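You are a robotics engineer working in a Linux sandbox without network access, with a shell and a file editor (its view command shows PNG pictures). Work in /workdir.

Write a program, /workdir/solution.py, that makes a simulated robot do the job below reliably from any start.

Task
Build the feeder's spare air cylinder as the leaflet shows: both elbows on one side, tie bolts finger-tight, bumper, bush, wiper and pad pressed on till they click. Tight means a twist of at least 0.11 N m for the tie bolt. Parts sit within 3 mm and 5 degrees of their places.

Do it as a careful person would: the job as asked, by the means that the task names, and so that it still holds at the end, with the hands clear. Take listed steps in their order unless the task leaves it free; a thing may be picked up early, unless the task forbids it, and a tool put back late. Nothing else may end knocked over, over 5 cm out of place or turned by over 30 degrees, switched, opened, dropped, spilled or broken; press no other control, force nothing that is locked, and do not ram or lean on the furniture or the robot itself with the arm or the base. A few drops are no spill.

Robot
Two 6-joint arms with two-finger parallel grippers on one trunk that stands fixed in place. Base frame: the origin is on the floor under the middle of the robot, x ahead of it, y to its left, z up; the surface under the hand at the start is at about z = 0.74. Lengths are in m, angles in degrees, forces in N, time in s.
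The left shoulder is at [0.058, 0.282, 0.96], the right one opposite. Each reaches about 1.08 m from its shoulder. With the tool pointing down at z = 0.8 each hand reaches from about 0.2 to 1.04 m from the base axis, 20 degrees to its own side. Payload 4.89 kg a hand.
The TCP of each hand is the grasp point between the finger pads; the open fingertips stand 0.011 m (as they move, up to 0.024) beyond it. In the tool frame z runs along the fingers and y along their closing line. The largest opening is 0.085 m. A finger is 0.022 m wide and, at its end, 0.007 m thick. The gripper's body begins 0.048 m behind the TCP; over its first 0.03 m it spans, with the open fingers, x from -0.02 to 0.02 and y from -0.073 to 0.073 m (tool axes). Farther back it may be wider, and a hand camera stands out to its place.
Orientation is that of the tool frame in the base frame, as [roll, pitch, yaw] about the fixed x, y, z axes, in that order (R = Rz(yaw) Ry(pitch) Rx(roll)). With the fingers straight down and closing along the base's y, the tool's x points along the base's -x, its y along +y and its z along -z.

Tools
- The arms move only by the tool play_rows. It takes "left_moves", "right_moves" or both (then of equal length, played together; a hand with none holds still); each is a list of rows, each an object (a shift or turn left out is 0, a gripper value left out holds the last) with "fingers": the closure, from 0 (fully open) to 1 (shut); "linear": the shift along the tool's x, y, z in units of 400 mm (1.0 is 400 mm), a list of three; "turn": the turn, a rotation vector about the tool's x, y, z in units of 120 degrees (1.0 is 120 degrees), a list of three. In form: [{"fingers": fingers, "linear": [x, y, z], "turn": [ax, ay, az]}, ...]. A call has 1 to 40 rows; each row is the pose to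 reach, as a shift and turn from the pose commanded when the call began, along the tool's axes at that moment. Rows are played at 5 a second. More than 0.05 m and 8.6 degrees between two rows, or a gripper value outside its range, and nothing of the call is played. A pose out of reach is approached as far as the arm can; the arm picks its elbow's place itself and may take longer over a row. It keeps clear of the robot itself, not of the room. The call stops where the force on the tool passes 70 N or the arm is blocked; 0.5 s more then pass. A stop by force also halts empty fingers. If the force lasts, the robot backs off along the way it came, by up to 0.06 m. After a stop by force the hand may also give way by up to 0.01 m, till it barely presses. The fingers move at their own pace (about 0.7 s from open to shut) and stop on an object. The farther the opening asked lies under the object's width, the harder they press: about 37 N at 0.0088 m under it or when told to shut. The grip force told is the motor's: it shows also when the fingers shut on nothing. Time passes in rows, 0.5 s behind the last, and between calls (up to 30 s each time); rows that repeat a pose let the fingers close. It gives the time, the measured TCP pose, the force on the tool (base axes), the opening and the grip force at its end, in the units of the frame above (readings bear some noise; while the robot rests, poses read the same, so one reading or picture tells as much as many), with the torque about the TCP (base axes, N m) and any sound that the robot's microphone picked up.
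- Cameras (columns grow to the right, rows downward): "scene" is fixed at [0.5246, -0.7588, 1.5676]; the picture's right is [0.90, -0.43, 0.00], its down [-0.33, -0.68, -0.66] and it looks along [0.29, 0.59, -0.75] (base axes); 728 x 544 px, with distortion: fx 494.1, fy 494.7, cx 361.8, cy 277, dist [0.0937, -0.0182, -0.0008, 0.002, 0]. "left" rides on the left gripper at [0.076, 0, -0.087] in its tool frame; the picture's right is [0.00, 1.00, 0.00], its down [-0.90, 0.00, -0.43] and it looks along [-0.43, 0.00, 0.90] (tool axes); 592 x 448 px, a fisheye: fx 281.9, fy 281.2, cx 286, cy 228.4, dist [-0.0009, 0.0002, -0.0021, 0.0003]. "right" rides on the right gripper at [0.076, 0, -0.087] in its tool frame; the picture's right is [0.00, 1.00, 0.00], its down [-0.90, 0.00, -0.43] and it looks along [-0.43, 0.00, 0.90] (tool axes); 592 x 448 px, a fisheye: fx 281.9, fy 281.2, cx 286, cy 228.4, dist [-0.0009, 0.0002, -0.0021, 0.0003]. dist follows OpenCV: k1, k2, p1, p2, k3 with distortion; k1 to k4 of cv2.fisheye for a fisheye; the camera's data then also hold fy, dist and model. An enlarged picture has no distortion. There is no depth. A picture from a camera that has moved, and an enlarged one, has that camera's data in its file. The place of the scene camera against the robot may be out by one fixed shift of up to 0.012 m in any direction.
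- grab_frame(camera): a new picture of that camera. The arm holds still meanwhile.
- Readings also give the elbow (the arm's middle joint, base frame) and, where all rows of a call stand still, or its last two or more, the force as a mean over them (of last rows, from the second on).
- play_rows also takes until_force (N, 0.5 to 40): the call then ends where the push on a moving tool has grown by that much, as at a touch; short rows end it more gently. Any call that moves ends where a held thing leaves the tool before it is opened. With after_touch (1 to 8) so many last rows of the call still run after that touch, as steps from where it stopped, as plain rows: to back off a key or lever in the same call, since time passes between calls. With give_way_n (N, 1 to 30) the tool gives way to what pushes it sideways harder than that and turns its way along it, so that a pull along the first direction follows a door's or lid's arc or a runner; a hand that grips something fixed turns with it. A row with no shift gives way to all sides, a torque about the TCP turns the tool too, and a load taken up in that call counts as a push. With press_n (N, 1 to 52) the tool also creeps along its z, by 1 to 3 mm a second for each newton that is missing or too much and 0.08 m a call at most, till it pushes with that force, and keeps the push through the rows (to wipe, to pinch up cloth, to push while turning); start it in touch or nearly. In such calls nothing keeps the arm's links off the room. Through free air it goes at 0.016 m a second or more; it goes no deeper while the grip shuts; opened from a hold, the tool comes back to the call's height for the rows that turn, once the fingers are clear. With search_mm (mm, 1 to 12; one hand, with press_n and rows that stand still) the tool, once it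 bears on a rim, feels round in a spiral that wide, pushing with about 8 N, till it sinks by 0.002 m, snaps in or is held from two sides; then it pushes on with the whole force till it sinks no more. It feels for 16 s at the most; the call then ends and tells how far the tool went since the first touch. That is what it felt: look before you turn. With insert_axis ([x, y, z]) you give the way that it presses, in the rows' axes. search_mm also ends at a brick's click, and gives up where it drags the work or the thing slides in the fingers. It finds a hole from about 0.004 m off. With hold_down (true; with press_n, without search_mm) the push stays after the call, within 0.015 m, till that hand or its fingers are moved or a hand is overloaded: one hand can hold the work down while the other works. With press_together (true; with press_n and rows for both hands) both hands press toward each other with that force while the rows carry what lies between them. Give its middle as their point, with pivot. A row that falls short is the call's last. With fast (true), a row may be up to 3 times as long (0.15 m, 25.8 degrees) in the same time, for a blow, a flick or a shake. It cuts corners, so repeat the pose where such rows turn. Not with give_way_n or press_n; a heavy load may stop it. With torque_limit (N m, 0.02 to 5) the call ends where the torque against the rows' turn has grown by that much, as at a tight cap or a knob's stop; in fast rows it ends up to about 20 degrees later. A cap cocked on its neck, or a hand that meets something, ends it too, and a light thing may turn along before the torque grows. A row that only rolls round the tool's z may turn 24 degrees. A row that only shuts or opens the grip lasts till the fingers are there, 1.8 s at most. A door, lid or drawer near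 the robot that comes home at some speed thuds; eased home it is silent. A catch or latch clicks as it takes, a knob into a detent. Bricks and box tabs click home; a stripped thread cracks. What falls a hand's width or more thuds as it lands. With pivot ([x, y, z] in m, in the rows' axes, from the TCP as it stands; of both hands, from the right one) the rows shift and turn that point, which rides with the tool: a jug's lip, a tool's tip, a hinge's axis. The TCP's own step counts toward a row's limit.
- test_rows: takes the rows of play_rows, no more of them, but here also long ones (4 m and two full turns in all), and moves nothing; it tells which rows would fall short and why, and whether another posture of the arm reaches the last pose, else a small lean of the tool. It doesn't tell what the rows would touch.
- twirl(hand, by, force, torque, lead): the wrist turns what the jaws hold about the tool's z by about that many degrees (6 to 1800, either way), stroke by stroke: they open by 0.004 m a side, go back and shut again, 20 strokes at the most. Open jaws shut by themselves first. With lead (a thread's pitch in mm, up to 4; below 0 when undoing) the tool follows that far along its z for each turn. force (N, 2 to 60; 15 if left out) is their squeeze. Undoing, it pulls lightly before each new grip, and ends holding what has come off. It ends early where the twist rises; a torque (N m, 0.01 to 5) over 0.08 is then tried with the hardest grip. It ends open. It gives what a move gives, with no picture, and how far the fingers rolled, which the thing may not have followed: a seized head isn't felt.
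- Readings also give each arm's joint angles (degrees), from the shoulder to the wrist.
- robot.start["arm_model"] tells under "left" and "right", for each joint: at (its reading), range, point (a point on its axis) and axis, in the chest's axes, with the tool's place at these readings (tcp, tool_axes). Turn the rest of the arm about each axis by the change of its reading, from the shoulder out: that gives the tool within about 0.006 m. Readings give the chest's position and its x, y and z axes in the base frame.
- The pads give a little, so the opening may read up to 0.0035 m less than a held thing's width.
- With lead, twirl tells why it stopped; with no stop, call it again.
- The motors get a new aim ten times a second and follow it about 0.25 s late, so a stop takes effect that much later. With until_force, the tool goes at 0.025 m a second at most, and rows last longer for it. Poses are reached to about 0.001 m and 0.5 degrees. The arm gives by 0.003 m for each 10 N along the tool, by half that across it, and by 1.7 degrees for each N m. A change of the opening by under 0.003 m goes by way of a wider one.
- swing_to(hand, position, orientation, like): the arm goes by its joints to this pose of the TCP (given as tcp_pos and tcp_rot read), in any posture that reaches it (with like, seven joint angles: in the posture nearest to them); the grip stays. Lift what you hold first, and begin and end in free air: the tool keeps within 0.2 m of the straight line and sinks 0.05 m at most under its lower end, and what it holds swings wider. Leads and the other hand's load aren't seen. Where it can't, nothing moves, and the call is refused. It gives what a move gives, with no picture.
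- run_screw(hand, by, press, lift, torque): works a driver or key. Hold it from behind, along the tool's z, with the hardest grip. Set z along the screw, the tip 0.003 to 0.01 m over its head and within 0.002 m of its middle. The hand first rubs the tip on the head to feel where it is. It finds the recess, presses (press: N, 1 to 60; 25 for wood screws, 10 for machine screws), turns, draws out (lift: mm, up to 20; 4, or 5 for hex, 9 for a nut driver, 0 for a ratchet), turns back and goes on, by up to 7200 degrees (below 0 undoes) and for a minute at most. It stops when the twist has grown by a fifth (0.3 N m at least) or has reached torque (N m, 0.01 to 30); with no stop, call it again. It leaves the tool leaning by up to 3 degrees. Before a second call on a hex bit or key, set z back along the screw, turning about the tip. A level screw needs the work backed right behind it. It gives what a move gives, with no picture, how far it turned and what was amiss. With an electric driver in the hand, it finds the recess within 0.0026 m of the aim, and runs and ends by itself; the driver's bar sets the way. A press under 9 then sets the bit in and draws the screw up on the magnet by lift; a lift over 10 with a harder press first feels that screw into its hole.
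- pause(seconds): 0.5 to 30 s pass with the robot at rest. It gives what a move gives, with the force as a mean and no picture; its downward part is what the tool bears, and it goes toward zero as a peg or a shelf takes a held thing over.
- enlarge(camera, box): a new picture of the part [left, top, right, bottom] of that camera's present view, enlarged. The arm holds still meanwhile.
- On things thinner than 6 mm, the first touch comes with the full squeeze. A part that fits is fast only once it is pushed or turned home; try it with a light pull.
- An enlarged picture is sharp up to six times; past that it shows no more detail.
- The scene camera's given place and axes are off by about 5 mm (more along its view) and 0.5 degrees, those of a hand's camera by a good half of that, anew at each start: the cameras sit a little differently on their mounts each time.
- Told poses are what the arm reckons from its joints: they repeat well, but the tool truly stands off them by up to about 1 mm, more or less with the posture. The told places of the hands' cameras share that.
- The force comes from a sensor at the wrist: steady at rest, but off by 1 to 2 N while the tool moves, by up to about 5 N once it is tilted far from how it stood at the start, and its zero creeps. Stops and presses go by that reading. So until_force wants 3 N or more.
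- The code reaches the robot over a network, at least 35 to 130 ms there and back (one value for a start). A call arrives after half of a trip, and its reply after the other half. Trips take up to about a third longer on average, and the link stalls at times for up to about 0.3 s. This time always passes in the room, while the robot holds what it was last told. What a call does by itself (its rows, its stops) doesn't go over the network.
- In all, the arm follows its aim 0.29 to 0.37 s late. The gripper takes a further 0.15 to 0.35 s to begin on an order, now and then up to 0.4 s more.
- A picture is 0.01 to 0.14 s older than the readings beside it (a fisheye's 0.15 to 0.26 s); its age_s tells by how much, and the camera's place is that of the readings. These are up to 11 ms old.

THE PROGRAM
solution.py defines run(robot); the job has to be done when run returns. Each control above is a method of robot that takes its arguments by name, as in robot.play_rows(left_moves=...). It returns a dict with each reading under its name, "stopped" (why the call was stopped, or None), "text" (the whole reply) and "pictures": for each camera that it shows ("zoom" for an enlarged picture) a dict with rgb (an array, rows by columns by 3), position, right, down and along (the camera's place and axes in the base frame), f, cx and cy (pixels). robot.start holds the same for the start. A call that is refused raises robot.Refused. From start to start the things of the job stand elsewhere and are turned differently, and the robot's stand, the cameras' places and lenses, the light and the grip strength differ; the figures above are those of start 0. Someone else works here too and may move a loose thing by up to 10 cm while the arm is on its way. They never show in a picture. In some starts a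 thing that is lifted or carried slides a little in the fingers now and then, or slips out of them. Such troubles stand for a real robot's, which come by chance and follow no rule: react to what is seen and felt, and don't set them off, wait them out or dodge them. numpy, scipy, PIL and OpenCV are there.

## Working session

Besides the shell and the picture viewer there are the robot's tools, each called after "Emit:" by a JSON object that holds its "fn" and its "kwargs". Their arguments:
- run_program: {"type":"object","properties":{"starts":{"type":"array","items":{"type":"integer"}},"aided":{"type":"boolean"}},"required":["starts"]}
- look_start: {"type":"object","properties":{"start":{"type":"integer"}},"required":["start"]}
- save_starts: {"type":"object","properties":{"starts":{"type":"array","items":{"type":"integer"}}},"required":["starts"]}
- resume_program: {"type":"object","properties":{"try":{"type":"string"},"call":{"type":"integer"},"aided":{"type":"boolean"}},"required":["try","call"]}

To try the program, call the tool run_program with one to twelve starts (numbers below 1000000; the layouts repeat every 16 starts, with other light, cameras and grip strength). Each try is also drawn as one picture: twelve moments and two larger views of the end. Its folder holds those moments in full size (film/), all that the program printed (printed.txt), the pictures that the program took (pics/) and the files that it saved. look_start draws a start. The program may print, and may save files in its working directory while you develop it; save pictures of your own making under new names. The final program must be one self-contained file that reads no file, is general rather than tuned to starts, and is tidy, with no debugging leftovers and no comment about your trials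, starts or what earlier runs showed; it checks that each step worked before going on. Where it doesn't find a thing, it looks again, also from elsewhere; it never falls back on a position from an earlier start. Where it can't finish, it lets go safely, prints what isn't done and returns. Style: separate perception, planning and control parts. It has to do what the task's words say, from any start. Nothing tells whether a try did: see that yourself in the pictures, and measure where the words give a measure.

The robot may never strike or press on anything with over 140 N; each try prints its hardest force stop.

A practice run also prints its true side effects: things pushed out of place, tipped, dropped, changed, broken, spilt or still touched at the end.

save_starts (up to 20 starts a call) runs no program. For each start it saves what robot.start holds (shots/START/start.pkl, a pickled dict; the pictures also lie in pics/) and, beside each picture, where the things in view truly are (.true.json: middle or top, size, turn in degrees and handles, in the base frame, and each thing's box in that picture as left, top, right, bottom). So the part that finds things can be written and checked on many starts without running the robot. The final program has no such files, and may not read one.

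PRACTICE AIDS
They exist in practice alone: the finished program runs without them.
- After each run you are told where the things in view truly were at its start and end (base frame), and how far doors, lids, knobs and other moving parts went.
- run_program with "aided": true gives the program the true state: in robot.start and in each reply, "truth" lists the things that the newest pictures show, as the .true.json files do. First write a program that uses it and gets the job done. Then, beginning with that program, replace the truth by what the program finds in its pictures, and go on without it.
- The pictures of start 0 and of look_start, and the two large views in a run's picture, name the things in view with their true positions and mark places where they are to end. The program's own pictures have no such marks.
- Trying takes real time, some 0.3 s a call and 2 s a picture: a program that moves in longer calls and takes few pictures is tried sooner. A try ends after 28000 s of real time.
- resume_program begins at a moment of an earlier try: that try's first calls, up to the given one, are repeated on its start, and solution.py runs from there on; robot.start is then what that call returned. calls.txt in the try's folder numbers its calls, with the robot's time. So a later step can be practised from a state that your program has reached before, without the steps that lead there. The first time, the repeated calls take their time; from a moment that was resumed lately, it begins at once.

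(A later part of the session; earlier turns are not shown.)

```bash
cd /workdir/dev; cat d_fit.py d2_eyes.py
```

```text
# ======================================================================================
# Perception
# ======================================================================================

class Camera:
    """The lens of a picture, put at a frame whose axes are right, down and along."""

    def __init__(self, picture, frame):
        self.frame = frame
        self.focal = np.array([picture["f"], picture.get("fy", picture["f"])], float)
        self.centre = np.array([picture["cx"], picture["cy"]], float)
        self.model, self.dist = picture.get("model"), picture.get("dist")
        self.size = np.array(np.shape(picture["rgb"])[1::-1])

    def project(self, points):
        local = self.frame.to_local(points)
        if self.model == "fisheye":
            r = np.linalg.norm(local[..., :2], axis=-1, keepdims=True) + 1e-12
            t = np.arctan2(r, local[..., 2:])
            flat = local[..., :2] / r * t * np.polyval(np.r_[self.dist[::-1], 1], t * t)
        else:
            flat = local[..., :2] / np.maximum(local[..., 2:], 1e-4)
            if self.dist is not None:
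                k1, k2, p1, p2, k3 = self.dist
                r2 = np.minimum((flat ** 2).sum(-1, keepdims=True), 2.0)
                skew = np.array([p2, p1])
                flat = flat * (1 + r2 * (k1 + r2 * (k2 + r2 * k3)) + 2 * (flat @ skew)[..., None]) + r2 * skew
        return self.centre + self.focal * flat

    def within(self, pixels, border=4):
        return ((pixels > border) & (pixels < self.size - 1 - border)).all(-1)


def told_frame(picture):
    axes = np.array([picture["right"], picture["down"], picture["along"]], float).T
    return Frame(np.array(picture["position"], float), Rotation.from_matrix(axes).as_matrix())


class View(Camera):
    """A picture with its camera, and the bodies (shape, frame) of the robot that hide some of it."""

    def __init__(self, picture, frame, blockers=()):
        super().__init__(picture, frame)
        self.rgb = np.asarray(picture["rgb"], np.float32)
        self.tones = cv2.GaussianBlur(np.sqrt(self.rgb + 12) * 22, (0, 0), 0.9)
        self.blockers = list(blockers)

    def sample(self, image, pixels):
        flat = np.clip(pixels, -10, 5000).reshape(len(pixels), -1, 2).astype(np.float32)
        values = cv2.remap(image, flat, None, cv2.INTER_LINEAR, borderMode=cv2.BORDER_REPLICATE)
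        return values.reshape(pixels.shape[:-1] + image.shape[2:])

    def pixels_per_metre(self, point):
        return self.focal[0] / np.linalg.norm(point - self.frame.p)

    def sees(self, points, bodies=()):
        """Which points lie in the picture with none of the bodies (shape, frame) in front."""
        seen = self.within(self.project(points))
        steps = np.r_[np.arange(0.5, 4, 0.7), np.arange(4, 30, 1.5), np.arange(30, 260, 3.0)] * MM
        towards = self.frame.p - points[seen]
        far = np.linalg.norm(towards, axis=1, keepdims=True) - 0.02
        rays = points[seen, None] + unit(towards)[:, None] * np.minimum(steps, far)[..., None]
        clear = np.ones(len(rays), bool)
        for shape, frame in list(bodies) + self.blockers:
            clear[clear] = ~shape.contains(frame.to_local(rays[clear])).any(1)
        seen[seen] = clear
        return seen


class Outline:
    """The edges of one thing that one view should show."""

    def __init__(self, view, shape, frame, others=()):
        self.view = view
        points, tangents, contour = shape.outline(frame.to_local(view.frame.p))
        seen = view.sees(frame.to_world(points), [(shape, frame)] + list(others))
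        self.points, self.tangents, self.contour = points[seen], tangents[seen], contour[seen]
        self.scale = view.pixels_per_metre(frame.to_world((self.points if seen.any() else points).mean(0)))

    def __len__(self):
        return len(self.points)

    def pixels(self, frame):
        return self.view.project(frame.to_world(self.points))

    def drawn(self, frame):
        pixels = self.pixels(frame)
        along = unit(self.view.project(frame.to_world(self.points + 1e-4 * self.tangents)) - pixels)
        return pixels, along[:, ::-1] * [1, -1]

    def crossings(self, pixels, normals, reach):
        """Edges of the picture across each point: offsets along the normal and strengths, 0 to 1."""
        steps = np.arange(-np.ceil(reach) - 2, np.ceil(reach) + 2.1, 0.5)
        across = pixels[:, None] + normals[:, None] * steps[None, :, None]
        along = (normals[:, ::-1] * [-1, 1])[:, None]
        lanes = [self.view.sample(self.view.tones, across + k * along) for k in (-2.5, -1, 1, 2.5)]
        tones = np.mean(lanes, axis=0)
        slope = np.linalg.norm(tones[:, 2:] - tones[:, :-2], axis=-1)
        askew = np.linalg.norm(lanes[2] - lanes[1], axis=-1)[:, 2:-2] / 2
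        before, here, after = slope[:, :-2], slope[:, 1:-1], slope[:, 2:]
        peak = (here >= before) & (here > after) & (here > 1.6 * askew)
        offsets = steps[2:-2] + 0.25 * (after - before) / np.maximum(2 * here - before - after, 1e-6) * peak
        contrast = np.maximum(here - 1.5, 0)
        return offsets, peak * contrast / (contrast + 3.0)

    def best_shift(self, frame, reach):
        """The shift in the picture, of reach metres at most, that lays the outline on edges."""
        pixels, normals = self.drawn(frame)
        reach = reach * self.scale
        cell = max(1.0, reach / 40, 0.25 * MM * self.scale)
        tones = cv2.GaussianBlur(self.view.tones, (0, 0), 0.6 * cell)
        gx, gy = (cv2.Sobel(tones, cv2.CV_32F, *d, scale=cell ** 0.5 / 8) for d in ((1, 0), (0, 1)))
        power = (gx * gx + gy * gy).sum(-1)
        field = np.dstack([(gx * gx - gy * gy).sum(-1), (2 * gx * gy).sum(-1)]) / (np.sqrt(power) + 3)[..., None] ** 2
        doubled = np.c_[normals[:, 0] ** 2 - normals[:, 1] ** 2, 2 * normals[:, 0] * normals[:, 1]]
        doubled *= np.where(self.contour, 1.0, 0.4)[:, None]
        grid = np.arange(-np.ceil(reach / cell), np.ceil(reach / cell) + 1) * cell
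        shifts = np.stack(np.meshgrid(grid, grid), -1).reshape(-1, 2)
        shifts = shifts[np.linalg.norm(shifts, axis=1) <= reach + cell]
        score = (self.view.sample(field, shifts[:, None] + pixels) * doubled).sum((1, 2))
        return shifts[np.argmax(score)]

    def matches(self, frame, reach, shift=0.0):
        """For each point: the nearest clear edge within about reach pixels, its normal and strength."""
        pixels, normals = self.drawn(frame)
        offsets, strength = self.crossings(pixels + shift, normals, reach)
        best = np.argmax(strength * np.exp(-(offsets / reach) ** 2 * 2), axis=1)
        rows = np.arange(len(best))
        return pixels + shift + normals * offsets[rows, best, None], normals, strength[rows, best]


@dataclass
class Fit:
    values: np.ndarray
    support: float
    points: int


def fit_edges(views, shape, frames_of, spread, reach, others=(), start=None):
    """Finds the values for which frames_of(values), one frame a view, lays the shape on the edges.

    spread tells how far from 0 each value may lie, and reach how far to search in the pictures.
    support is the share of the outline that ends on an edge.
    """
    spread = np.array(spread, float)
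    values = np.zeros(len(spread)) if start is None else np.array(start, float)
    outlines, hits = [], []
    for turn, window in enumerate(np.array([1.0, 1.0, 0.8, 0.6, 0.5, 0.4, 0.3, 0.3, 0.25]) * MM):
        frames = frames_of(values)
        if turn in (0, 1, 4):
            outlines = [Outline(view, shape, frame, others) for view, frame in zip(views, frames)]
        used = [k for k, outline in enumerate(outlines) if outline.contour.sum() >= 12]
        if not used:
            return Fit(values, 0.0, 0)
        found, widths = [], []
        for k in used:
            width = max(2.0, window * outlines[k].scale)
            shift = outlines[k].best_shift(frames[k], reach) if turn == 0 and reach else 0.0
            found.append(outlines[k].matches(frames[k], 1.5 * width, shift))
            widths.append(np.full(len(outlines[k]), width))
        targets, normals, strength = (np.concatenate(part) for part in zip(*found))
        widths = np.concatenate(widths)
        contour = np.concatenate([outlines[k].contour for k in used])
        trust = strength * np.where(contour, 1.0, 0.25)

        def misfit(trial):
            placed = frames_of(trial)
            return ((np.vstack([outlines[k].pixels(placed[k]) for k in used]) - targets) * normals).sum(1) / widths

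        error = misfit(values)
        slopes = np.array([(misfit(values + 0.01 * step) - error) / 0.01 for step in np.diag(spread)]).T
        change = np.zeros(len(spread))
        for round_ in range(5):
            left = error + slopes @ change
            weight = trust / (1 + (left / 0.4) ** 2) if round_ or turn else trust
            change = np.linalg.solve(slopes.T @ (slopes * weight[:, None]) + np.eye(len(spread)),
                                     -slopes.T @ (weight * error) - values / spread)
        values = values + change * spread
        hits = ((np.abs(error + slopes @ change) < 0.8) & (strength > 0.2))[contour]
    return Fit(values, float(np.mean(hits)), int(np.sum(hits)))


class Eyes:
    """Takes pictures with the hand cameras and measures things in them."""

    def __init__(self, robot, bench):
        self.robot, self.bench = robot, bench
        self.mounts = {hand: np.zeros(6) for hand in HANDS}

    def picture(self, arm, points):
        """An enlarged picture that takes in the points."""
        arm.wait()
        turn = arm.tool.R @ np.array([[0, 1, 0], np.cross(unit(CAMERA_LOOK), [0, 1, 0]), unit(CAMERA_LOOK)]).T
        place = arm.tool.to_world(CAMERA_PLACE)
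        camera = Camera(self.robot.start["pictures"][arm.hand], Frame(place, turn).nudged(self.mounts[arm.hand]))
        pixels = np.clip(camera.project(points), 0, camera.size)
        half = np.clip(np.ptp(pixels, axis=0).max() / 2, camera.size[0] / 12, camera.size[1] / 2)
        middle = np.clip((pixels.min(0) + pixels.max(0)) / 2, half, camera.size - half)
        box = [int(round(edge)) for edge in np.r_[middle - half, middle + half]]
        picture = self.robot.enlarge(camera=arm.hand, box=box)["pictures"]["zoom"]
        frame = Frame(place, told_frame(picture).R).nudged(self.mounts[arm.hand])
        return View(picture, frame, [(Gripper(arm.opening, 0.7 * MM), arm.tool)])

    def close_up(self, arm, shape, frame, margin=0.008, heights=(-1, 1)):
        skin = shape.skin[(shape.skin[:, 2] >= heights[0]) & (shape.skin[:, 2] <= heights[1])]
        rim = margin * np.vstack([np.eye(3), -np.eye(3)])
        return self.picture(arm, (frame.to_world(skin[::3])[:, None] + rim).reshape(-1, 3))

    def measure(self, views, shape, frame, spread, reach, others=()):
        """The thing's frame that fits the views best; spread is in mm and degrees, along its axes."""
        spread = np.r_[np.array(spread[:3]) * MM, np.radians(spread[3:])]
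        fit = fit_edges(views, shape, lambda step: [frame.nudged(step)] * len(views), spread, reach, others)
        return frame.nudged(fit.values), fit

    def calibrate(self, hand, views):
        """Finds how the camera sits on its mount, and the fixture, from views all round the fixture."""
        def fixture(values):
            return self.bench.fixture.nudged(np.r_[values[:3], 0, 0, values[3]])

        def frames_of(values):
            return [view.frame @ view.frame.nudged(values[4:]).inverse() @ fixture(values) for view in views]

        spread = [0.01, 0.01, 0.001, 0.03] + [0.003] * 3 + [0.003] * 3
        others = self.bench.bodies()[1:]
        fit = fit_edges(views, FIXTURE, frames_of, spread, 0.016, others)
        fit = fit_edges(views, FIXTURE, frames_of, spread, 0.002, others, fit.values)
        return fit.values[4:], fixture(fit.values), fit
```

```bash
cd /workdir/dev; cat e_plan.py f_ctrl.py
```

```text
# ======================================================================================
# Planning
# ======================================================================================

class ArmModel:
    """Where an arm's links lie for a tool pose, with the elbow up."""

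    def __init__(self, model, chest):
        points = np.array(model["point"]) + chest
        across, wrist_axis, roll_axis = (np.array(model["axis"][k]) for k in (1, 5, 6))

        def in_plane(v):
            return np.linalg.norm(v - (v @ across) * across)

        self.base = points[0]
        self.upper, self.fore = in_plane(points[3] - points[1]), in_plane(points[4] - points[3])
        self.offset = (points[5] - self.base) @ across
        self.wrist = abs((points[6] - points[5]) @ wrist_axis)
        self.tool = abs((np.array(model["tcp"]) + chest - points[5]) @ roll_axis)

    def posture(self, tool):
        """Spare reach, the last joint's angle and the links as (end, end, radius); None if out of reach."""
        wrist = tool.p - self.tool * tool.axis
        x, y, _ = wrist - self.base
        if np.hypot(x, y) < 0.2:
            return None
        bearing = np.arctan2(y, x) - np.arcsin(self.offset / np.hypot(x, y))
        ahead, left, _ = about_z(np.degrees(bearing)).T
        inward = left * np.sign(self.offset)
        knuckle = unit(np.cross(tool.axis, left))
        bend = wrist - self.wrist * knuckle
        end = bend - self.offset * left
        forward, rise = (end - self.base) @ ahead, end[2] - self.base[2]
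        far = np.hypot(forward, rise)
        spare = self.upper + self.fore - far
        roll = np.degrees(np.arctan2(np.cross(-knuckle, tool.R[:, 0]) @ tool.axis, -knuckle @ tool.R[:, 0]))
        if spare < 0.003 or forward < 0.16 or abs(tool.axis @ left) > 0.85 or abs(roll) > 168:
            return None
        lift = np.arctan2(rise, forward) + np.arccos((self.upper ** 2 + far ** 2 - self.fore ** 2) / (2 * self.upper * far))
        elbow = self.base + self.upper * (np.cos(lift) * ahead + np.sin(lift) * UP)
        links = [(tool.p - 0.13 * tool.axis, wrist - 0.02 * tool.axis, 0.04),
                 (wrist, bend - 0.02 * knuckle, 0.041),
                 (bend, end - 0.015 * inward, 0.042),
                 (end, elbow, 0.042),
                 (elbow + 0.02 * inward, elbow + 0.15 * inward, 0.06),
                 (elbow + 0.138 * inward, self.base + 0.138 * inward, 0.055)]
        return spare, roll, links

    def within_reach(self, tool, spare=0.008):
        """The pose, drawn level towards the middle of the arm's range as far as it has to be."""
        way = unit((tool.p - self.base) * [1, 1, 0])
        way *= -1 if np.linalg.norm((tool.p - self.base)[:2]) > 0.58 else 1
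        for pull in np.arange(0, 0.25, 0.005):
            posture = self.posture(tool.shifted(pull * way))
            if posture and posture[0] >= spare:
                return tool.shifted(pull * way)
        return None


def box_distances(points, boxes):
    gaps = np.maximum(np.maximum(boxes[:, None, :, 0] - points, points - boxes[:, None, :, 1]), 0)
    return np.sqrt((gaps ** 2).sum(-1).min(1, initial=1.0))


def line_distance(points, a, b):
    along = np.clip((points - a) @ (b - a) / ((b - a) @ (b - a)), 0, 1)
    return np.sqrt(((points - a - along[:, None] * (b - a)) ** 2).sum(1).min(initial=1.0))


HAND_FITTINGS = np.array([[(0.064, 0.099), (-0.021, 0.021), (-0.116, -0.082)],
                          [(0.03, 0.07), (-0.012, 0.012), (-0.128, -0.1)],
                          [(-0.055, -0.03), (-0.019, 0.019), (-0.121, -0.082)],
                          [(-0.034, 0.034), (-0.034, 0.034), (-0.13, -0.094)]])


class Bench:
    """What is known of the bench and of the things on it."""

    def __init__(self, height):
        self.height = height
        self.fixture = None
        self.wall = 1.0
        self.clutter = np.zeros((0, 3))
        self.places = {}
        self.fitted = []

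    def bodies(self, without=None):
        return [(FIXTURE, self.fixture)] + [(part.shape, frame) for part, frame in self.places.items() if part is not without]

    def points(self, without=None):
        return np.vstack([self.clutter] + [frame.to_world(shape.skin) for shape, frame in self.bodies(without)])

    def seat(self, part):
        x, y = BOLT_PLACES[BOLTS.index(part)] if part in BOLTS else (0, 0)
        return self.fixture @ upright(np.array([x, y, part.seat]) * MM)


@dataclass
class Grasp:
    """A way to take a part: the tool's pose, and the opening with which it comes."""
    hand: str
    tool: Frame
    opening: float
    cost: float


def grip_point(part, tilt):
    """Where the part's foot lies in the tool frame when it is held upright with that tilt."""
    sine = np.sin(np.radians(tilt))
    crossing = 0.011 * np.sin(np.radians(np.clip(2 * tilt, -90, 90)))
    rise = part.grip * MM + 0.011 * abs(sine) - crossing * sine
    return np.array([crossing, 0, fingertip(part.width * MM - 0.001)]) - rise * tool_turn(0, tilt)[2]


def tool_for(part, frame, yaw, tilt):
    """The tool's pose that holds the part where it is, with yaw and tilt in the part's own axes."""
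    turn = frame.R @ tool_turn(yaw, tilt)
    return Frame(frame.p - turn @ grip_point(part, tilt), turn)


def between(start, goal, step=0.04, turn=7.0):
    """Poses from just after start to goal; a thing that is upright at both ends stays so."""
    first, last = tool_angles(start.R), tool_angles(goal.R)
    count = int(max(np.linalg.norm(goal.p - start.p) / step, np.linalg.norm(last - first) / turn)) + 1
    return [Frame(start.p + s * (goal.p - start.p), tool_turn(*(first + s * (last - first))))
            for s in np.arange(1, count + 1) / count]


class Planner:
    """Chooses grasps and routes that are within reach and clear of everything known."""

    YAWS = np.arange(-150, 151, 15)

    def __init__(self, start, bench):
        self.arms = {hand: ArmModel(start["arm_model"][hand], np.array(start["chest position"])) for hand in HANDS}
        self.bench = bench

    def rest(self, hand):
        base = self.arms[hand].base
        return Frame(np.array([base[0] + 0.3, 0.3 if hand == "left" else -0.48, self.bench.height + 0.36]), tool_turn(0, 0))

    def obstacles(self, hand, without=None):
        """Points on all that this hand has to keep clear of, the other arm at rest included."""
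        other = HANDS[1 - HANDS.index(hand)]
        rest = self.rest(other)
        ball = unit(box_surface(np.array([(-1.0, 1.0)] * 3), 0.8))
        links = self.arms[other].posture(rest)[2] + [(rest.p + 0.05 * UP, rest.p + 0.1 * UP, 0.09)]
        skin = [centre + radius * ball for a, b, radius in links for centre in np.linspace(a, b, 6)]
        return np.vstack([self.bench.points(without)] + skin)

    def clearance(self, hand, tool, opening, points, load=None):
        """Least gaps of the fingertips and of all the rest; negative if the pose is out of reach."""
        posture = self.arms[hand].posture(tool)
        if posture is None:
            return -1.0, -1.0
        boxes = np.vstack([Gripper(opening).boxes, HAND_FITTINGS])
        near = tool.to_local(points[((points - (tool.p - 0.05 * tool.axis)) ** 2).sum(1) < 0.16 ** 2])
        over_bench = tool.p[2] + (boxes * tool.R[2][:, None]).min(2).sum(1) - self.bench.height
        off_wall = self.bench.wall - tool.p[1] - (boxes * tool.R[1][:, None]).max(2).sum(1)
        gaps = np.min([box_distances(near, boxes), over_bench, off_wall], axis=0)
        tips = np.isin(np.arange(len(boxes)), (0, 1, 5, 6))
        rest = [gaps[~tips].min()]
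        for a, b, radius in posture[2]:
            near = points[((points > np.minimum(a, b) - 0.11) & (points < np.maximum(a, b) + 0.11)).all(1)]
            rest.append(min(line_distance(near, a, b), min(a[2], b[2]) - self.bench.height,
                            self.bench.wall - max(a[1], b[1])) - radius - 0.008)
        if load:
            shape, frame = load[0], tool @ load[1]
            local = frame.to_local(points)
            beside = np.maximum(np.hypot(local[:, 0], local[:, 1]) - shape.span, 0)
            rest.append(np.hypot(beside, np.maximum(np.abs(local[:, 2] - shape.height / 2) - shape.height / 2, 0)).min())
        return gaps[tips].min(), min(rest)

    def column_cost(self, hand, tool, opening, points, rise):
        """The cost of coming straight down to a pose from rise above it; None if that can't be done."""
        postures = [self.arms[hand].posture(tool.shifted(h * UP)) for h in (0, rise)]
        if None in postures:
            return None
        tips, rest = 1.0, 1.0
        for h in np.linspace(0, rise, int(rise / 0.04) + 2):
            gaps = self.clearance(hand, tool.shifted(h * UP), opening, points)
            tips, rest = min(tips, gaps[0]), min(rest, gaps[1])
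            if tips < 0.0015 or rest < 0.006:
                return None
        spare = min(posture[0] for posture in postures)
        return (max(0, 1 - tips / 0.005) + 3 * max(0, 1 - rest / 0.025) ** 2 + 2 * max(0, 1 - spare / 0.04) ** 2
                + 0.5 * (postures[0][1] / 150) ** 2)

    def best_column(self, hand, tools, opening, points, rise):
        costs = [(self.column_cost(hand, tool, opening, points, rise), tool) for tool in tools]
        return min((Grasp(hand, tool, opening, cost) for cost, tool in costs if cost is not None),
                   key=lambda grasp: grasp.cost, default=None)

    def taking(self, hand, part, tilt, yaws):
        frame = self.bench.places[part]
        tools = [tool_for(part, frame, yaw, tilt) for yaw in yaws]
        rise = 0.055 if part in BOLTS else 0.035
        return self.best_column(hand, tools, min(part.width * MM + 0.014, FULL_OPENING), self.obstacles(hand, part), rise)

    def fitting(self, hand, part, tilt):
        seat = self.bench.seat(part).shifted((0.007 if part in BOLTS else 0.003) * UP)
        yaws = [0] if part is CAP else self.YAWS[np.abs(self.YAWS) <= 105]
        tools = [tool_for(part, seat, yaw, tilt) for yaw in yaws]
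        rise = part.mouths[0] * MM + 0.008
        return self.best_column(hand, tools, part.width * MM + 0.006, self.obstacles(hand, part), rise)

    def transfer(self, part):
        """The best pair of grasps, where the part is and at its seat; None if there is none."""
        options = []
        for rank, tilt in enumerate(part.tilts):
            for hand in HANDS:
                if options and min(option[0] for option in options) < 0.4 * rank + 1.0:
                    break
                take = self.taking(hand, part, tilt, [0] if part is CAP else self.YAWS)
                fit = take and self.fitting(hand, part, tilt)
                if fit:
                    across = max(0.0, -take.tool.p[1] * np.sign(self.arms[hand].base[1]))
                    options.append((take.cost + fit.cost + 0.4 * rank + 5 * across, take, fit))
        return min(options, key=lambda option: option[0])[1:] if options else None

    def route(self, hand, start, goal, opening, load=None):
        """Poses from start to goal: up, across and down, as low as is clear of things."""
        points, arm = self.obstacles(hand), self.arms[hand]
        ends = [self.clearance(hand, pose, opening, points, load) for pose in (start, goal)]
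        wanted = min(0.025, max(0.015, 0.9 * np.min(ends)))
        low, high = sorted([start.p[2], goal.p[2]])
        best = (-2.0, None)
        for level in np.r_[low, np.arange(high, max(high, self.bench.height + 0.46) + 0.01, 0.03)]:
            over = [pose.shifted(max(0, level - pose.p[2]) * UP) for pose in (start, goal)]
            legs = [between(start, over[0]) if level > start.p[2] else [], between(*over),
                    between(over[1], goal) if level > goal.p[2] else []]
            legs = [[arm.within_reach(pose, 0.004) for pose in leg] for leg in legs]
            path = legs[0] + legs[1] + legs[2]
            if any(pose is None for pose in path):
                continue
            gap = wanted
            for k, pose in enumerate(path):
                plumb = any(np.linalg.norm((pose.p - end.p)[:2]) < 1e-4 for end in (start, goal))
                if not plumb or len(legs[0]) - 1 <= k < len(legs[0]) + len(legs[1]):
                    gap = min(gap, *self.clearance(hand, pose, opening, points, load))
                if gap <= best[0]:
                    break
            if not legs[0]:
                gap = min(gap, *ends[0])
            if gap >= wanted:
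                return path
            best = max(best, (gap, path), key=lambda option: option[0])
        return best[1] if best[0] > 0.004 else None


# ======================================================================================
# Control
# ======================================================================================

class Trouble(Exception):
    """A step did not work."""


class Arm:
    """Moves one hand and keeps its readings."""

    def __init__(self, robot, hand, readings, planner):
        self.robot, self.hand, self.readings, self.planner = robot, hand, readings, planner
        self.part, self.hold = None, None
        self.heard = ""

    def call(self, control, **arguments):
        reply = getattr(self.robot, control)(**arguments)
        self.readings.update(reply)
        self.heard += " ".join(line for line in reply["text"].splitlines() if "click" in line or "thud" in line)
        return reply

    @property
    def tool(self):
        turn = Rotation.from_euler("xyz", self.readings[self.hand + "_tcp_rot"], degrees=True)
        return Frame(np.array(self.readings[self.hand + "_tcp_pos"]), turn.as_matrix())

    @property
    def opening(self):
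        return self.readings[self.hand + "_opening"]

    @property
    def force(self):
        return np.array(self.readings[self.hand + "_force"])

    @property
    def held(self):
        """Where the held part is."""
        return self.tool @ self.hold

    def holds(self, part):
        return -0.0045 < self.opening - part.width * MM < 0.002 and self.readings[self.hand + "_finger_force"] > 3

    def play(self, poses, **options):
        """Plays the poses as rows; tells why that stopped early, if it did."""
        for first in range(0, len(poses), 40):
            steps = [self.tool.inverse() @ pose for pose in poses[first:first + 40]]
            rows = [{"linear": (step.p / 0.4).tolist(),
                     "turn": (Rotation.from_matrix(step.R).as_rotvec(degrees=True) / 120).tolist()} for step in steps]
            stopped = self.call("play_rows", **{self.hand + "_moves": rows}, **options)["stopped"]
            if stopped:
                return stopped
        return None

    def glide(self, goal, step=0.02, **options):
        return self.play(between(self.tool, goal, step), **options)

    def rise(self, height, step=0.02):
        return self.glide(self.tool.shifted(height * UP), step)

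    def feel(self, goal, step=0.003, force=4.5):
        """Moves slowly towards goal; tells whether something was met on the way."""
        return self.glide(goal, step, until_force=force) is not None

    def travel(self, goal):
        load = self.part and (self.part.shape, self.hold)
        path = self.planner.route(self.hand, self.tool, goal, self.opening, load)
        if path is None:
            raise Trouble("there is no clear way for the hand")
        stopped = self.play(path + path[-1:])
        if stopped or np.linalg.norm(self.tool.p - goal.p) > 0.015:
            raise Trouble(f"the hand did not arrive ({stopped or 'out of reach'})")

    def settle(self, goal, hold=None, tolerance=0.25 * MM):
        """Trims the pose till the frame hold, which rides on the tool, lies at goal."""
        hold = hold or upright([0, 0, 0])
        for _ in range(4):
            now = self.tool @ hold
            turned = Rotation.from_matrix(now.R.T @ goal.R).magnitude() > np.radians(0.45)
            if not turned and np.linalg.norm((now.p - goal.p) * [1, 1, 0.5]) < tolerance:
                break
            self.glide(goal @ hold.inverse() if turned else self.tool.shifted(goal.p - now.p))

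    def set_opening(self, opening):
        closure = float(np.clip(1 - opening / FULL_OPENING, 0, 1))
        self.call("play_rows", **{self.hand + "_moves": [{"fingers": closure}]})

    def press(self, force, rows=6, **options):
        """Pushes straight down with that force."""
        down = (-self.tool.R[2]).tolist()
        return self.play([self.tool] * rows, press_n=force, insert_axis=down, **options)

    def wait(self):
        self.call("pause", seconds=0.5)
```

```bash
cd /workdir/dev; cat rec.py j1.py m1.py show.py dbg.py
```

```text
import pickle, base64, traceback, time
np.set_printoptions(precision=2, suppress=True, linewidth=200)
class Rec:
    """dev wrapper: logs calls and pictures"""
    def __init__(s, robot):
        s._r = robot; s.start = robot.start; s.Refused = robot.Refused; s.last = dict(robot.start); s.n = 0; s.pics = []; s.f = open('trace.txt', 'w'); s.truth = {}
    def __getattr__(s, name):
        def f(**k):
            s.n += 1
            r = getattr(s._r, name)(**k)
            s.last.update(r)
            h = k.get('hand') or ('left' if 'left_moves' in k else 'right' if 'right_moves' in k else None)
            opt = {a: b for a, b in k.items() if not a.endswith('_moves') and a != 'insert_axis'}
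            extra = [x for x in r['text'].split('\n') if not x.startswith(('left_', 'right_', 'chest', 't:', 'left joints', 'right joints'))]
            line = f"{s.n} {name} {opt}"
            if h:
                rows = k.get(h + '_moves', [])
                line += f" {h[0]} n={len(rows)} t={r['t']} {r[h+'_tcp_pos']} {r[h+'_tcp_rot']} F{r[h+'_force']} T{r[h+'_torque']} o={r[h+'_opening']} g={r[h+'_finger_force']}"
            s.f.write(line + ' ' + ' | '.join(extra) + '\n'); s.f.flush()
            for c, p in (r.get('pictures') or {}).items():
                q = dict(p); q['jpg'] = cv2.imencode('.png', np.ascontiguousarray(q.pop('rgb')))[1]
                s.pics.append(dict(q, n=s.n, cam=k.get('camera'), truth=r.get('truth'), readings={a: b for a, b in s.last.items() if a.startswith(('left_', 'right_'))}))
            return r
        return f
    def note(s, *a):
        t = ' '.join(str(x) for x in a); print(f'[{s.n}]', t); s.f.write('## ' + t + '\n')
    def save(s):
        pickle.dump(s.pics, open('log.pkl', 'wb'))
def rel(a, b):
    d = b.inverse() @ a
    return f"d={d.p*1000} r={Rotation.from_matrix(d.R).as_rotvec(degrees=True)}"
def looking(point, far, yaw, tilt):
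    R = tool_turn(yaw, tilt)
    return Frame(point - R @ (CAMERA_PLACE + far * CAMERA_LOOK), R)

class Job:
    def __init__(s, robot):
        s.robot = robot; s.bench = Bench(0.74); s.planner = Planner(robot.start, s.bench); s.eyes = Eyes(robot, s.bench)
        rd = dict(robot.start)
        s.arms = {h: Arm(robot, h, rd, s.planner) for h in HANDS}
    def state(s):
        b = s.bench
        return dict(mounts=s.eyes.mounts, fixture=(b.fixture.p, b.fixture.R), wall=b.wall, clutter=b.clutter.astype(np.float32), places={p.name: (f.p, f.R) for p, f in b.places.items()}, fitted=[p.name for p in b.fitted])
    def restore(s, st):
        b = s.bench; P = {p.name: p for p in LEAFLET_ORDER}
        s.eyes.mounts = st['mounts']; b.fixture = Frame(*st['fixture']); b.wall = st['wall']; b.clutter = st['clutter']; b.places = {P[n]: Frame(*f) for n, f in st['places'].items()}; b.fitted = [P[n] for n in st['fitted']]
    def use(s, hand):
        o = s.arms[HANDS[1 - HANDS.index(hand)]]
        if np.linalg.norm(o.tool.p - s.planner.rest(o.hand).p) > 0.02: o.travel(s.planner.rest(o.hand))
        return s.arms[hand]
    def setup(s):
        b = s.bench; note = s.robot.note
        b.fixture = upright([0.628, -0.044, 0.74]); b.wall = 0.6
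        for h in HANDS: s.arms[h].play(between(s.arms[h].tool, s.planner.rest(h)))
        T = s.robot.grab_frame(camera='scene')['truth']; k = 0
        for t in T:
            c = np.array(t['centre']); c[2] = t['foot_top_z'][0]
            if t['name'] == 'tie bolt': b.places[BOLTS[k]] = upright(c); k += 1
            elif t['name'] == 'front cap': b.places[CAP] = upright(c, t['yaw'] + 90) @ upright([0.0145, 0, 0])
            elif t['name'] in ('bolt holder', 'peg board', 'piston stand'):
                z = t['size']; hh = 0.012 if t['name'] == 'peg board' else z[2]
                b.clutter = np.vstack([b.clutter, upright(c, t['yaw']).to_world(box_surface(np.array([(-z[0]/2, z[0]/2), (-z[1]/2, z[1]/2), (0, hh)]), 0.008))])
            else: b.places[[p for p in LEAFLET_ORDER if p.name == t['name']][0]] = upright(c)
        for h in HANDS:
            arm = s.use(h); views = []
            for yaw, tilt in ((0, 25), (-70, -10), (0, -15), (110, -10)):
                arm.travel(s.planner.arms[h].within_reach(looking(b.fixture.p + 0.04 * UP, 0.36 if tilt > 0 else 0.3, yaw * (1 if h == 'right' else -1), tilt)))
                views.append(s.eyes.close_up(arm, FIXTURE, b.fixture, 0.016, (0.035, 1)))
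            m, fx, fit = s.eyes.calibrate(h, views)
            note('calib', h, m * 1000, fx.p * 1000, fx.heading, fit.support)
            s.eyes.mounts[h] = m; b.fixture = fx
    def put(s, part):
        b = s.bench; note = s.robot.note; eyes = s.eyes
        t0 = time.time(); take, fit = s.planner.transfer(part)
        note('PLAN', part.name, take.hand, tool_angles(take.tool.R), tool_angles(fit.tool.R), round(take.cost, 2), round(fit.cost, 2), round(time.time() - t0, 1))
        arm = s.use(take.hand); frame = b.places[part]; hold = take.tool.inverse() @ frame
        arm.set_opening(take.opening)
        over = s.planner.arms[arm.hand].within_reach(take.tool.shifted((part.shape.height - part.grip * MM + 0.02) * UP))
        arm.travel(over)
        v = eyes.close_up(arm, part.shape, frame)
        f, ft = eyes.measure([v], part.shape, frame, (4, 4, 0.01, *([2, 2] if part in BOLTS else [0.01, 0.01]), 3), 0.006, b.bodies(part))
        note(' seen', rel(f, frame), round(ft.support, 2), ft.points)
        if part is not CAP: f = Frame(f.p, Rotation.align_vectors([f.axis], [UP])[0].as_matrix())
        goal = f @ hold.inverse()
        arm.glide(goal.shifted((over.p[2] - goal.p[2]) * UP))
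        if arm.feel(goal, 0.005): note(' touched on the way down')
        arm.settle(goal)
        arm.set_opening(0)
        note(' gripped', arm.opening, arm.force, arm.holds(part))
        hold = arm.tool.inverse() @ f
        hold = hold.shifted([0, -hold.to_world(np.array([0, 0, part.grip * MM]))[1], 0])
        arm.part, arm.hold = part, hold; del b.places[part]
        v = eyes.close_up(arm, part.shape, arm.held, 0.004)
        g, ft = eyes.measure([v], part.shape, arm.held, (2, 2, 0.01, 0.01, 0.01, 1), 0.002)
        note(' in hand, down', rel(g, arm.held), round(ft.support, 2), ft.points)
        arm.glide(arm.tool.shifted((0.07 if part in BOLTS else 0.03) * f.axis), 0.01)
        seat = b.seat(part)
        if part is not CAP: seat = Frame(seat.p, about_z(tool_angles(fit.tool.R)[0] - tool_angles(take.tool.R)[0]))
        first = seat.shifted((part.mouths[0] + 8) * MM * UP)
        arm.travel(first @ hold.inverse())
        v = eyes.close_up(arm, part.shape, arm.held, 0.004)
        g, ft = eyes.measure([v], part.shape, arm.held, (2, 2, 2, 3, 3, 1), 0.003, b.bodies())
        note(' in hand, free', rel(g, arm.held), round(ft.support, 2), ft.points, arm.opening)
        t = 2 if part in (ROD, BARREL, *BOLTS) else 0.01
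        g, ft = eyes.measure([v], part.shape, arm.held, (2, 2, 0.01, t, t, 1), 0.003, b.bodies())
        note(' in hand, level', rel(g, arm.held), round(ft.support, 2), ft.points)
        arm.hold = arm.tool.inverse() @ g
        top = seat
        others = b.bodies() + [(part.shape, g)]
        if ROD in b.fitted and part not in BOLTS:
            v = eyes.close_up(arm, ROD.shape, b.places[ROD], 0.006, (0.15, 1))
            r, ft = eyes.measure([v], ROD.shape, b.places[ROD], (3, 3, 3, .01, .01, 1), 0.004, [o for o in others if o[0] is not ROD.shape])
            note(' rod top free', rel(r, b.seat(ROD)), round(ft.support, 2), ft.points)
            r, ft = eyes.measure([v], ROD.shape, b.places[ROD], (3, 3, .01, .01, .01, 1), 0.004, [o for o in others if o[0] is not ROD.shape])
            note(' rod top', rel(r, b.seat(ROD)), round(ft.support, 2), ft.points)
        arm.heard = ''
        for m in list(part.mouths):
            goal = seat.shifted((m + 3) * MM * UP)
            if arm.feel(goal @ arm.hold.inverse(), 0.005): note(' touched before mouth', m, rel(arm.held, seat), arm.force); break
            arm.settle(goal, arm.hold)
        low = -3 if part.grip > 0 else -1
        hit = arm.feel(arm.tool.shifted((seat.p[2] + low * MM - arm.held.p[2]) * UP), 0.004)
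        note(' down', hit, rel(arm.held, seat), arm.force, arm.heard)
        if part.clicks:
            arm.press(25)
            note(' pressed', rel(arm.held, seat), arm.force, arm.heard)
        b.places[part] = b.seat(part); b.fitted.append(part); arm.part = None
        arm.set_opening(part.width * MM + 0.006)
        arm.rise((part.mouths[0] + 10) * MM if part in (RING, BUMPER, TUBE, BUSH) else 0.11 if part in (BARREL, CAP) else 0.05)
        v = eyes.close_up(arm, part.shape, seat, 0.012)
        g, ft = eyes.measure([v], part.shape, b.seat(part), (.3, .3, 3, .01, .01, 1), 0.005, b.bodies(part))
        note(' placed', rel(g, b.seat(part)), round(ft.support, 2), ft.points, [(t['name'], t['centre'], t['foot_top_z'], t['tilt']) for t in s.robot.last['truth'] if t['name'] in part.name or t['name'] == 'piston rod'])

def run(robot):
    if STATE:
        st = pickle.loads(base64.b64decode(STATE)); 
        for p in st['start']['pictures'].values(): p['rgb'] = np.zeros(p.pop('shape'), np.uint8)
        robot.start.update(st['start'])
    robot = Rec(robot)
    if STATE: robot.start.update({k: v for k, v in robot.pause(seconds=0.5).items() if k != 'pictures'}); robot.n += st['n']
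    job = Job(robot)
    def dump():
        st = dict(job.state(), n=robot.n, start=dict(arm_model=robot.start['arm_model'], pictures={c: dict({k: v for k, v in p.items() if k != 'rgb'}, shape=p['rgb'].shape) for c, p in robot.start['pictures'].items()}))
        pickle.dump(st, open(f'state{robot.n}.pkl', 'wb'))
    try:
        if STATE: job.restore(st)
        else: job.setup()
        main(job, dump)
    except Exception:
        print(traceback.format_exc())
    robot.save()
def main(job, dump):
    arm = job.use('left'); note = job.robot.note; b = job.bench
    arm.travel(Frame(np.array([0.6,0.1,0.95]), tool_turn(-30,45)))
    cmd = arm.tool; errs=[]
    def step(d, n=1, tail=0, **k):
        nonlocal cmd
        d = np.array(d)*MM; l = cmd.R.T@d
        arm.call('play_rows', left_moves=[{'linear':list(l*min(i+1,n)/n/0.4)} for i in range(n+tail)], **k)
        cmd = cmd.shifted(d)
        print(d*1000, n, tail, k, (arm.tool.p-cmd.p)*1000, Rotation.from_matrix(arm.tool.R@cmd.R.T).as_rotvec(degrees=True))
    for d in ([0,0,0],[.3,0,0],[.3,0,0],[.3,0,0],[.3,0,0],[-.3,0,0],[-.3,0,0],[-.3,0,0],[0,.4,0],[0,.4,0],[0,.4,0],[0,-.4,0],[0,-.4,0]): step(d)
    step([0,0,0],1,8)
    step([0,0,-20],4); step([0,0,-20],4); step([0,0,-20],4,4); step([0,0,-20],4,until_force=5); step([.5,0,-5],2); step([-.5,0,-5],2); step([0,.5,-5],2);step([0,-.5,-5],2); step([0,0,100],4,2); step([0,0,-100],10,2); step([0,0,100],4,2)
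    for part, tilt in ((SEAL,0),(ROD,25),(RING,45)):
        take = job.planner.taking('left', part, tilt, job.planner.YAWS)
        arm.set_opening(take.opening)
        arm.travel(take.tool.shifted(0.05*UP))
        for k in range(3):
            arm.feel(take.tool, 0.005); arm.set_opening(0); f0=arm.force
            r = arm.rise(0.04, 0.01); arm.wait()
            note(part.name, r, arm.opening, arm.force-f0)
            if not arm.holds(part) and part is ROD: break
            if arm.holds(part): arm.feel(take.tool, 0.005)
            arm.set_opening(take.opening)
        arm.rise(0.06)
    job.robot.grab_frame(camera='scene')
import sys,pickle,cv2,numpy as np
run=sys.argv[1]; w=int(sys.argv[2]); ns=[int(a) for a in sys.argv[3:]]
L=pickle.load(open(f'/workdir/runs/{run}/log.pkl','rb'))
ims=[]
for l in L:
    if l['n'] in ns or (len(ns)==2 and ns[1]<0 and ns[0]<=l['n']<=-ns[1]):
        i=cv2.imdecode(l['jpg'],1)[...,::-1]; i=(255*(i/255.)**0.8).astype(np.uint8)
        if l['cam']!='scene': i=i[::-1,::-1]
        i=cv2.resize(i,(w,w),interpolation=cv2.INTER_AREA); cv2.putText(i,str(l['n']),(3,16),0,0.55,(0,255,255),1); ims.append(i)
cols=min(len(ims),max(1,1800//w))
while len(ims)%cols: ims.append(ims[0]*0)
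cv2.imwrite('/workdir/pics/m.png',np.vstack([np.hstack(ims[i:i+cols]) for i in range(0,len(ims),cols)]))
import pickle
np.set_printoptions(precision=3, suppress=True, linewidth=200)
def overlay(view, bodies, others=(), gamma=0.75):
    im=(255*(view.rgb[...,::-1]/255.)**gamma).astype(np.uint8).copy()
    for shape,frame in bodies:
        o=Outline(view,shape,frame,[b for b in list(bodies)+list(others) if b[1] is not frame])
        if len(o):
            for q in o.pixels(frame): cv2.circle(im,tuple(np.round(q*16).astype(int)),12,(255,0,255),-1,cv2.LINE_AA,4)
    return im
def sheet(ims, name, cols=3, w=None):
    if w: ims=[cv2.resize(i,(w,w),interpolation=cv2.INTER_AREA) for i in ims]
    ims=list(ims)
    while len(ims)%cols: ims.append(ims[0]*0)
    cv2.imwrite(name,np.vstack([np.hstack(ims[i:i+cols]) for i in range(0,len(ims),cols)]))
def hough(views, frames, rmax, z0, z1, shape=None, res=0.1):
    """edge evidence for circles (r,z) about the frame's axis"""
    rs=np.arange(2,rmax,res); zs=np.arange(z0,z1,res); a=np.linspace(0,2*np.pi,48,endpoint=False)
    tot=np.zeros((len(zs),len(rs)))
    for v,f in zip(views,frames):
        gx,gy=(cv2.Sobel(v.tones,cv2.CV_32F,*d,scale=1/8) for d in ((1,0),(0,1)))
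        pw=(gx*gx+gy*gy).sum(-1)
        g=np.dstack([(gx*gx-gy*gy).sum(-1),(2*gx*gy).sum(-1),pw])
        for i,z in enumerate(zs):
            P=np.stack([rs[:,None]*np.cos(a),rs[:,None]*np.sin(a),z+0*rs[:,None]*a],-1)*MM
            T=np.c_[-np.sin(a),np.cos(a),0*a]
            q=v.project(f.to_world(P)); t=unit(v.project(f.to_world(P+1e-4*T))-q)
            s=v.sample(g,q)
            c=(s[...,0]*(t[...,1]**2-t[...,0]**2)-s[...,1]*2*t[...,0]*t[...,1])/(s[...,2]+1e-6)
            m=np.sqrt(s[...,2])
            tot[i]+=(np.maximum(c,0)**16*m/(m+8)*v.within(q)).mean(1)
    tot/=len(views)
    pk=(tot==ndimage.maximum_filter(tot,7))
    out=sorted([(round(float(tot[i,j]),2),round(float(rs[j]),2),round(float(zs[i]),2)) for i,j in zip(*np.nonzero(pk))],reverse=True)
    return out
```

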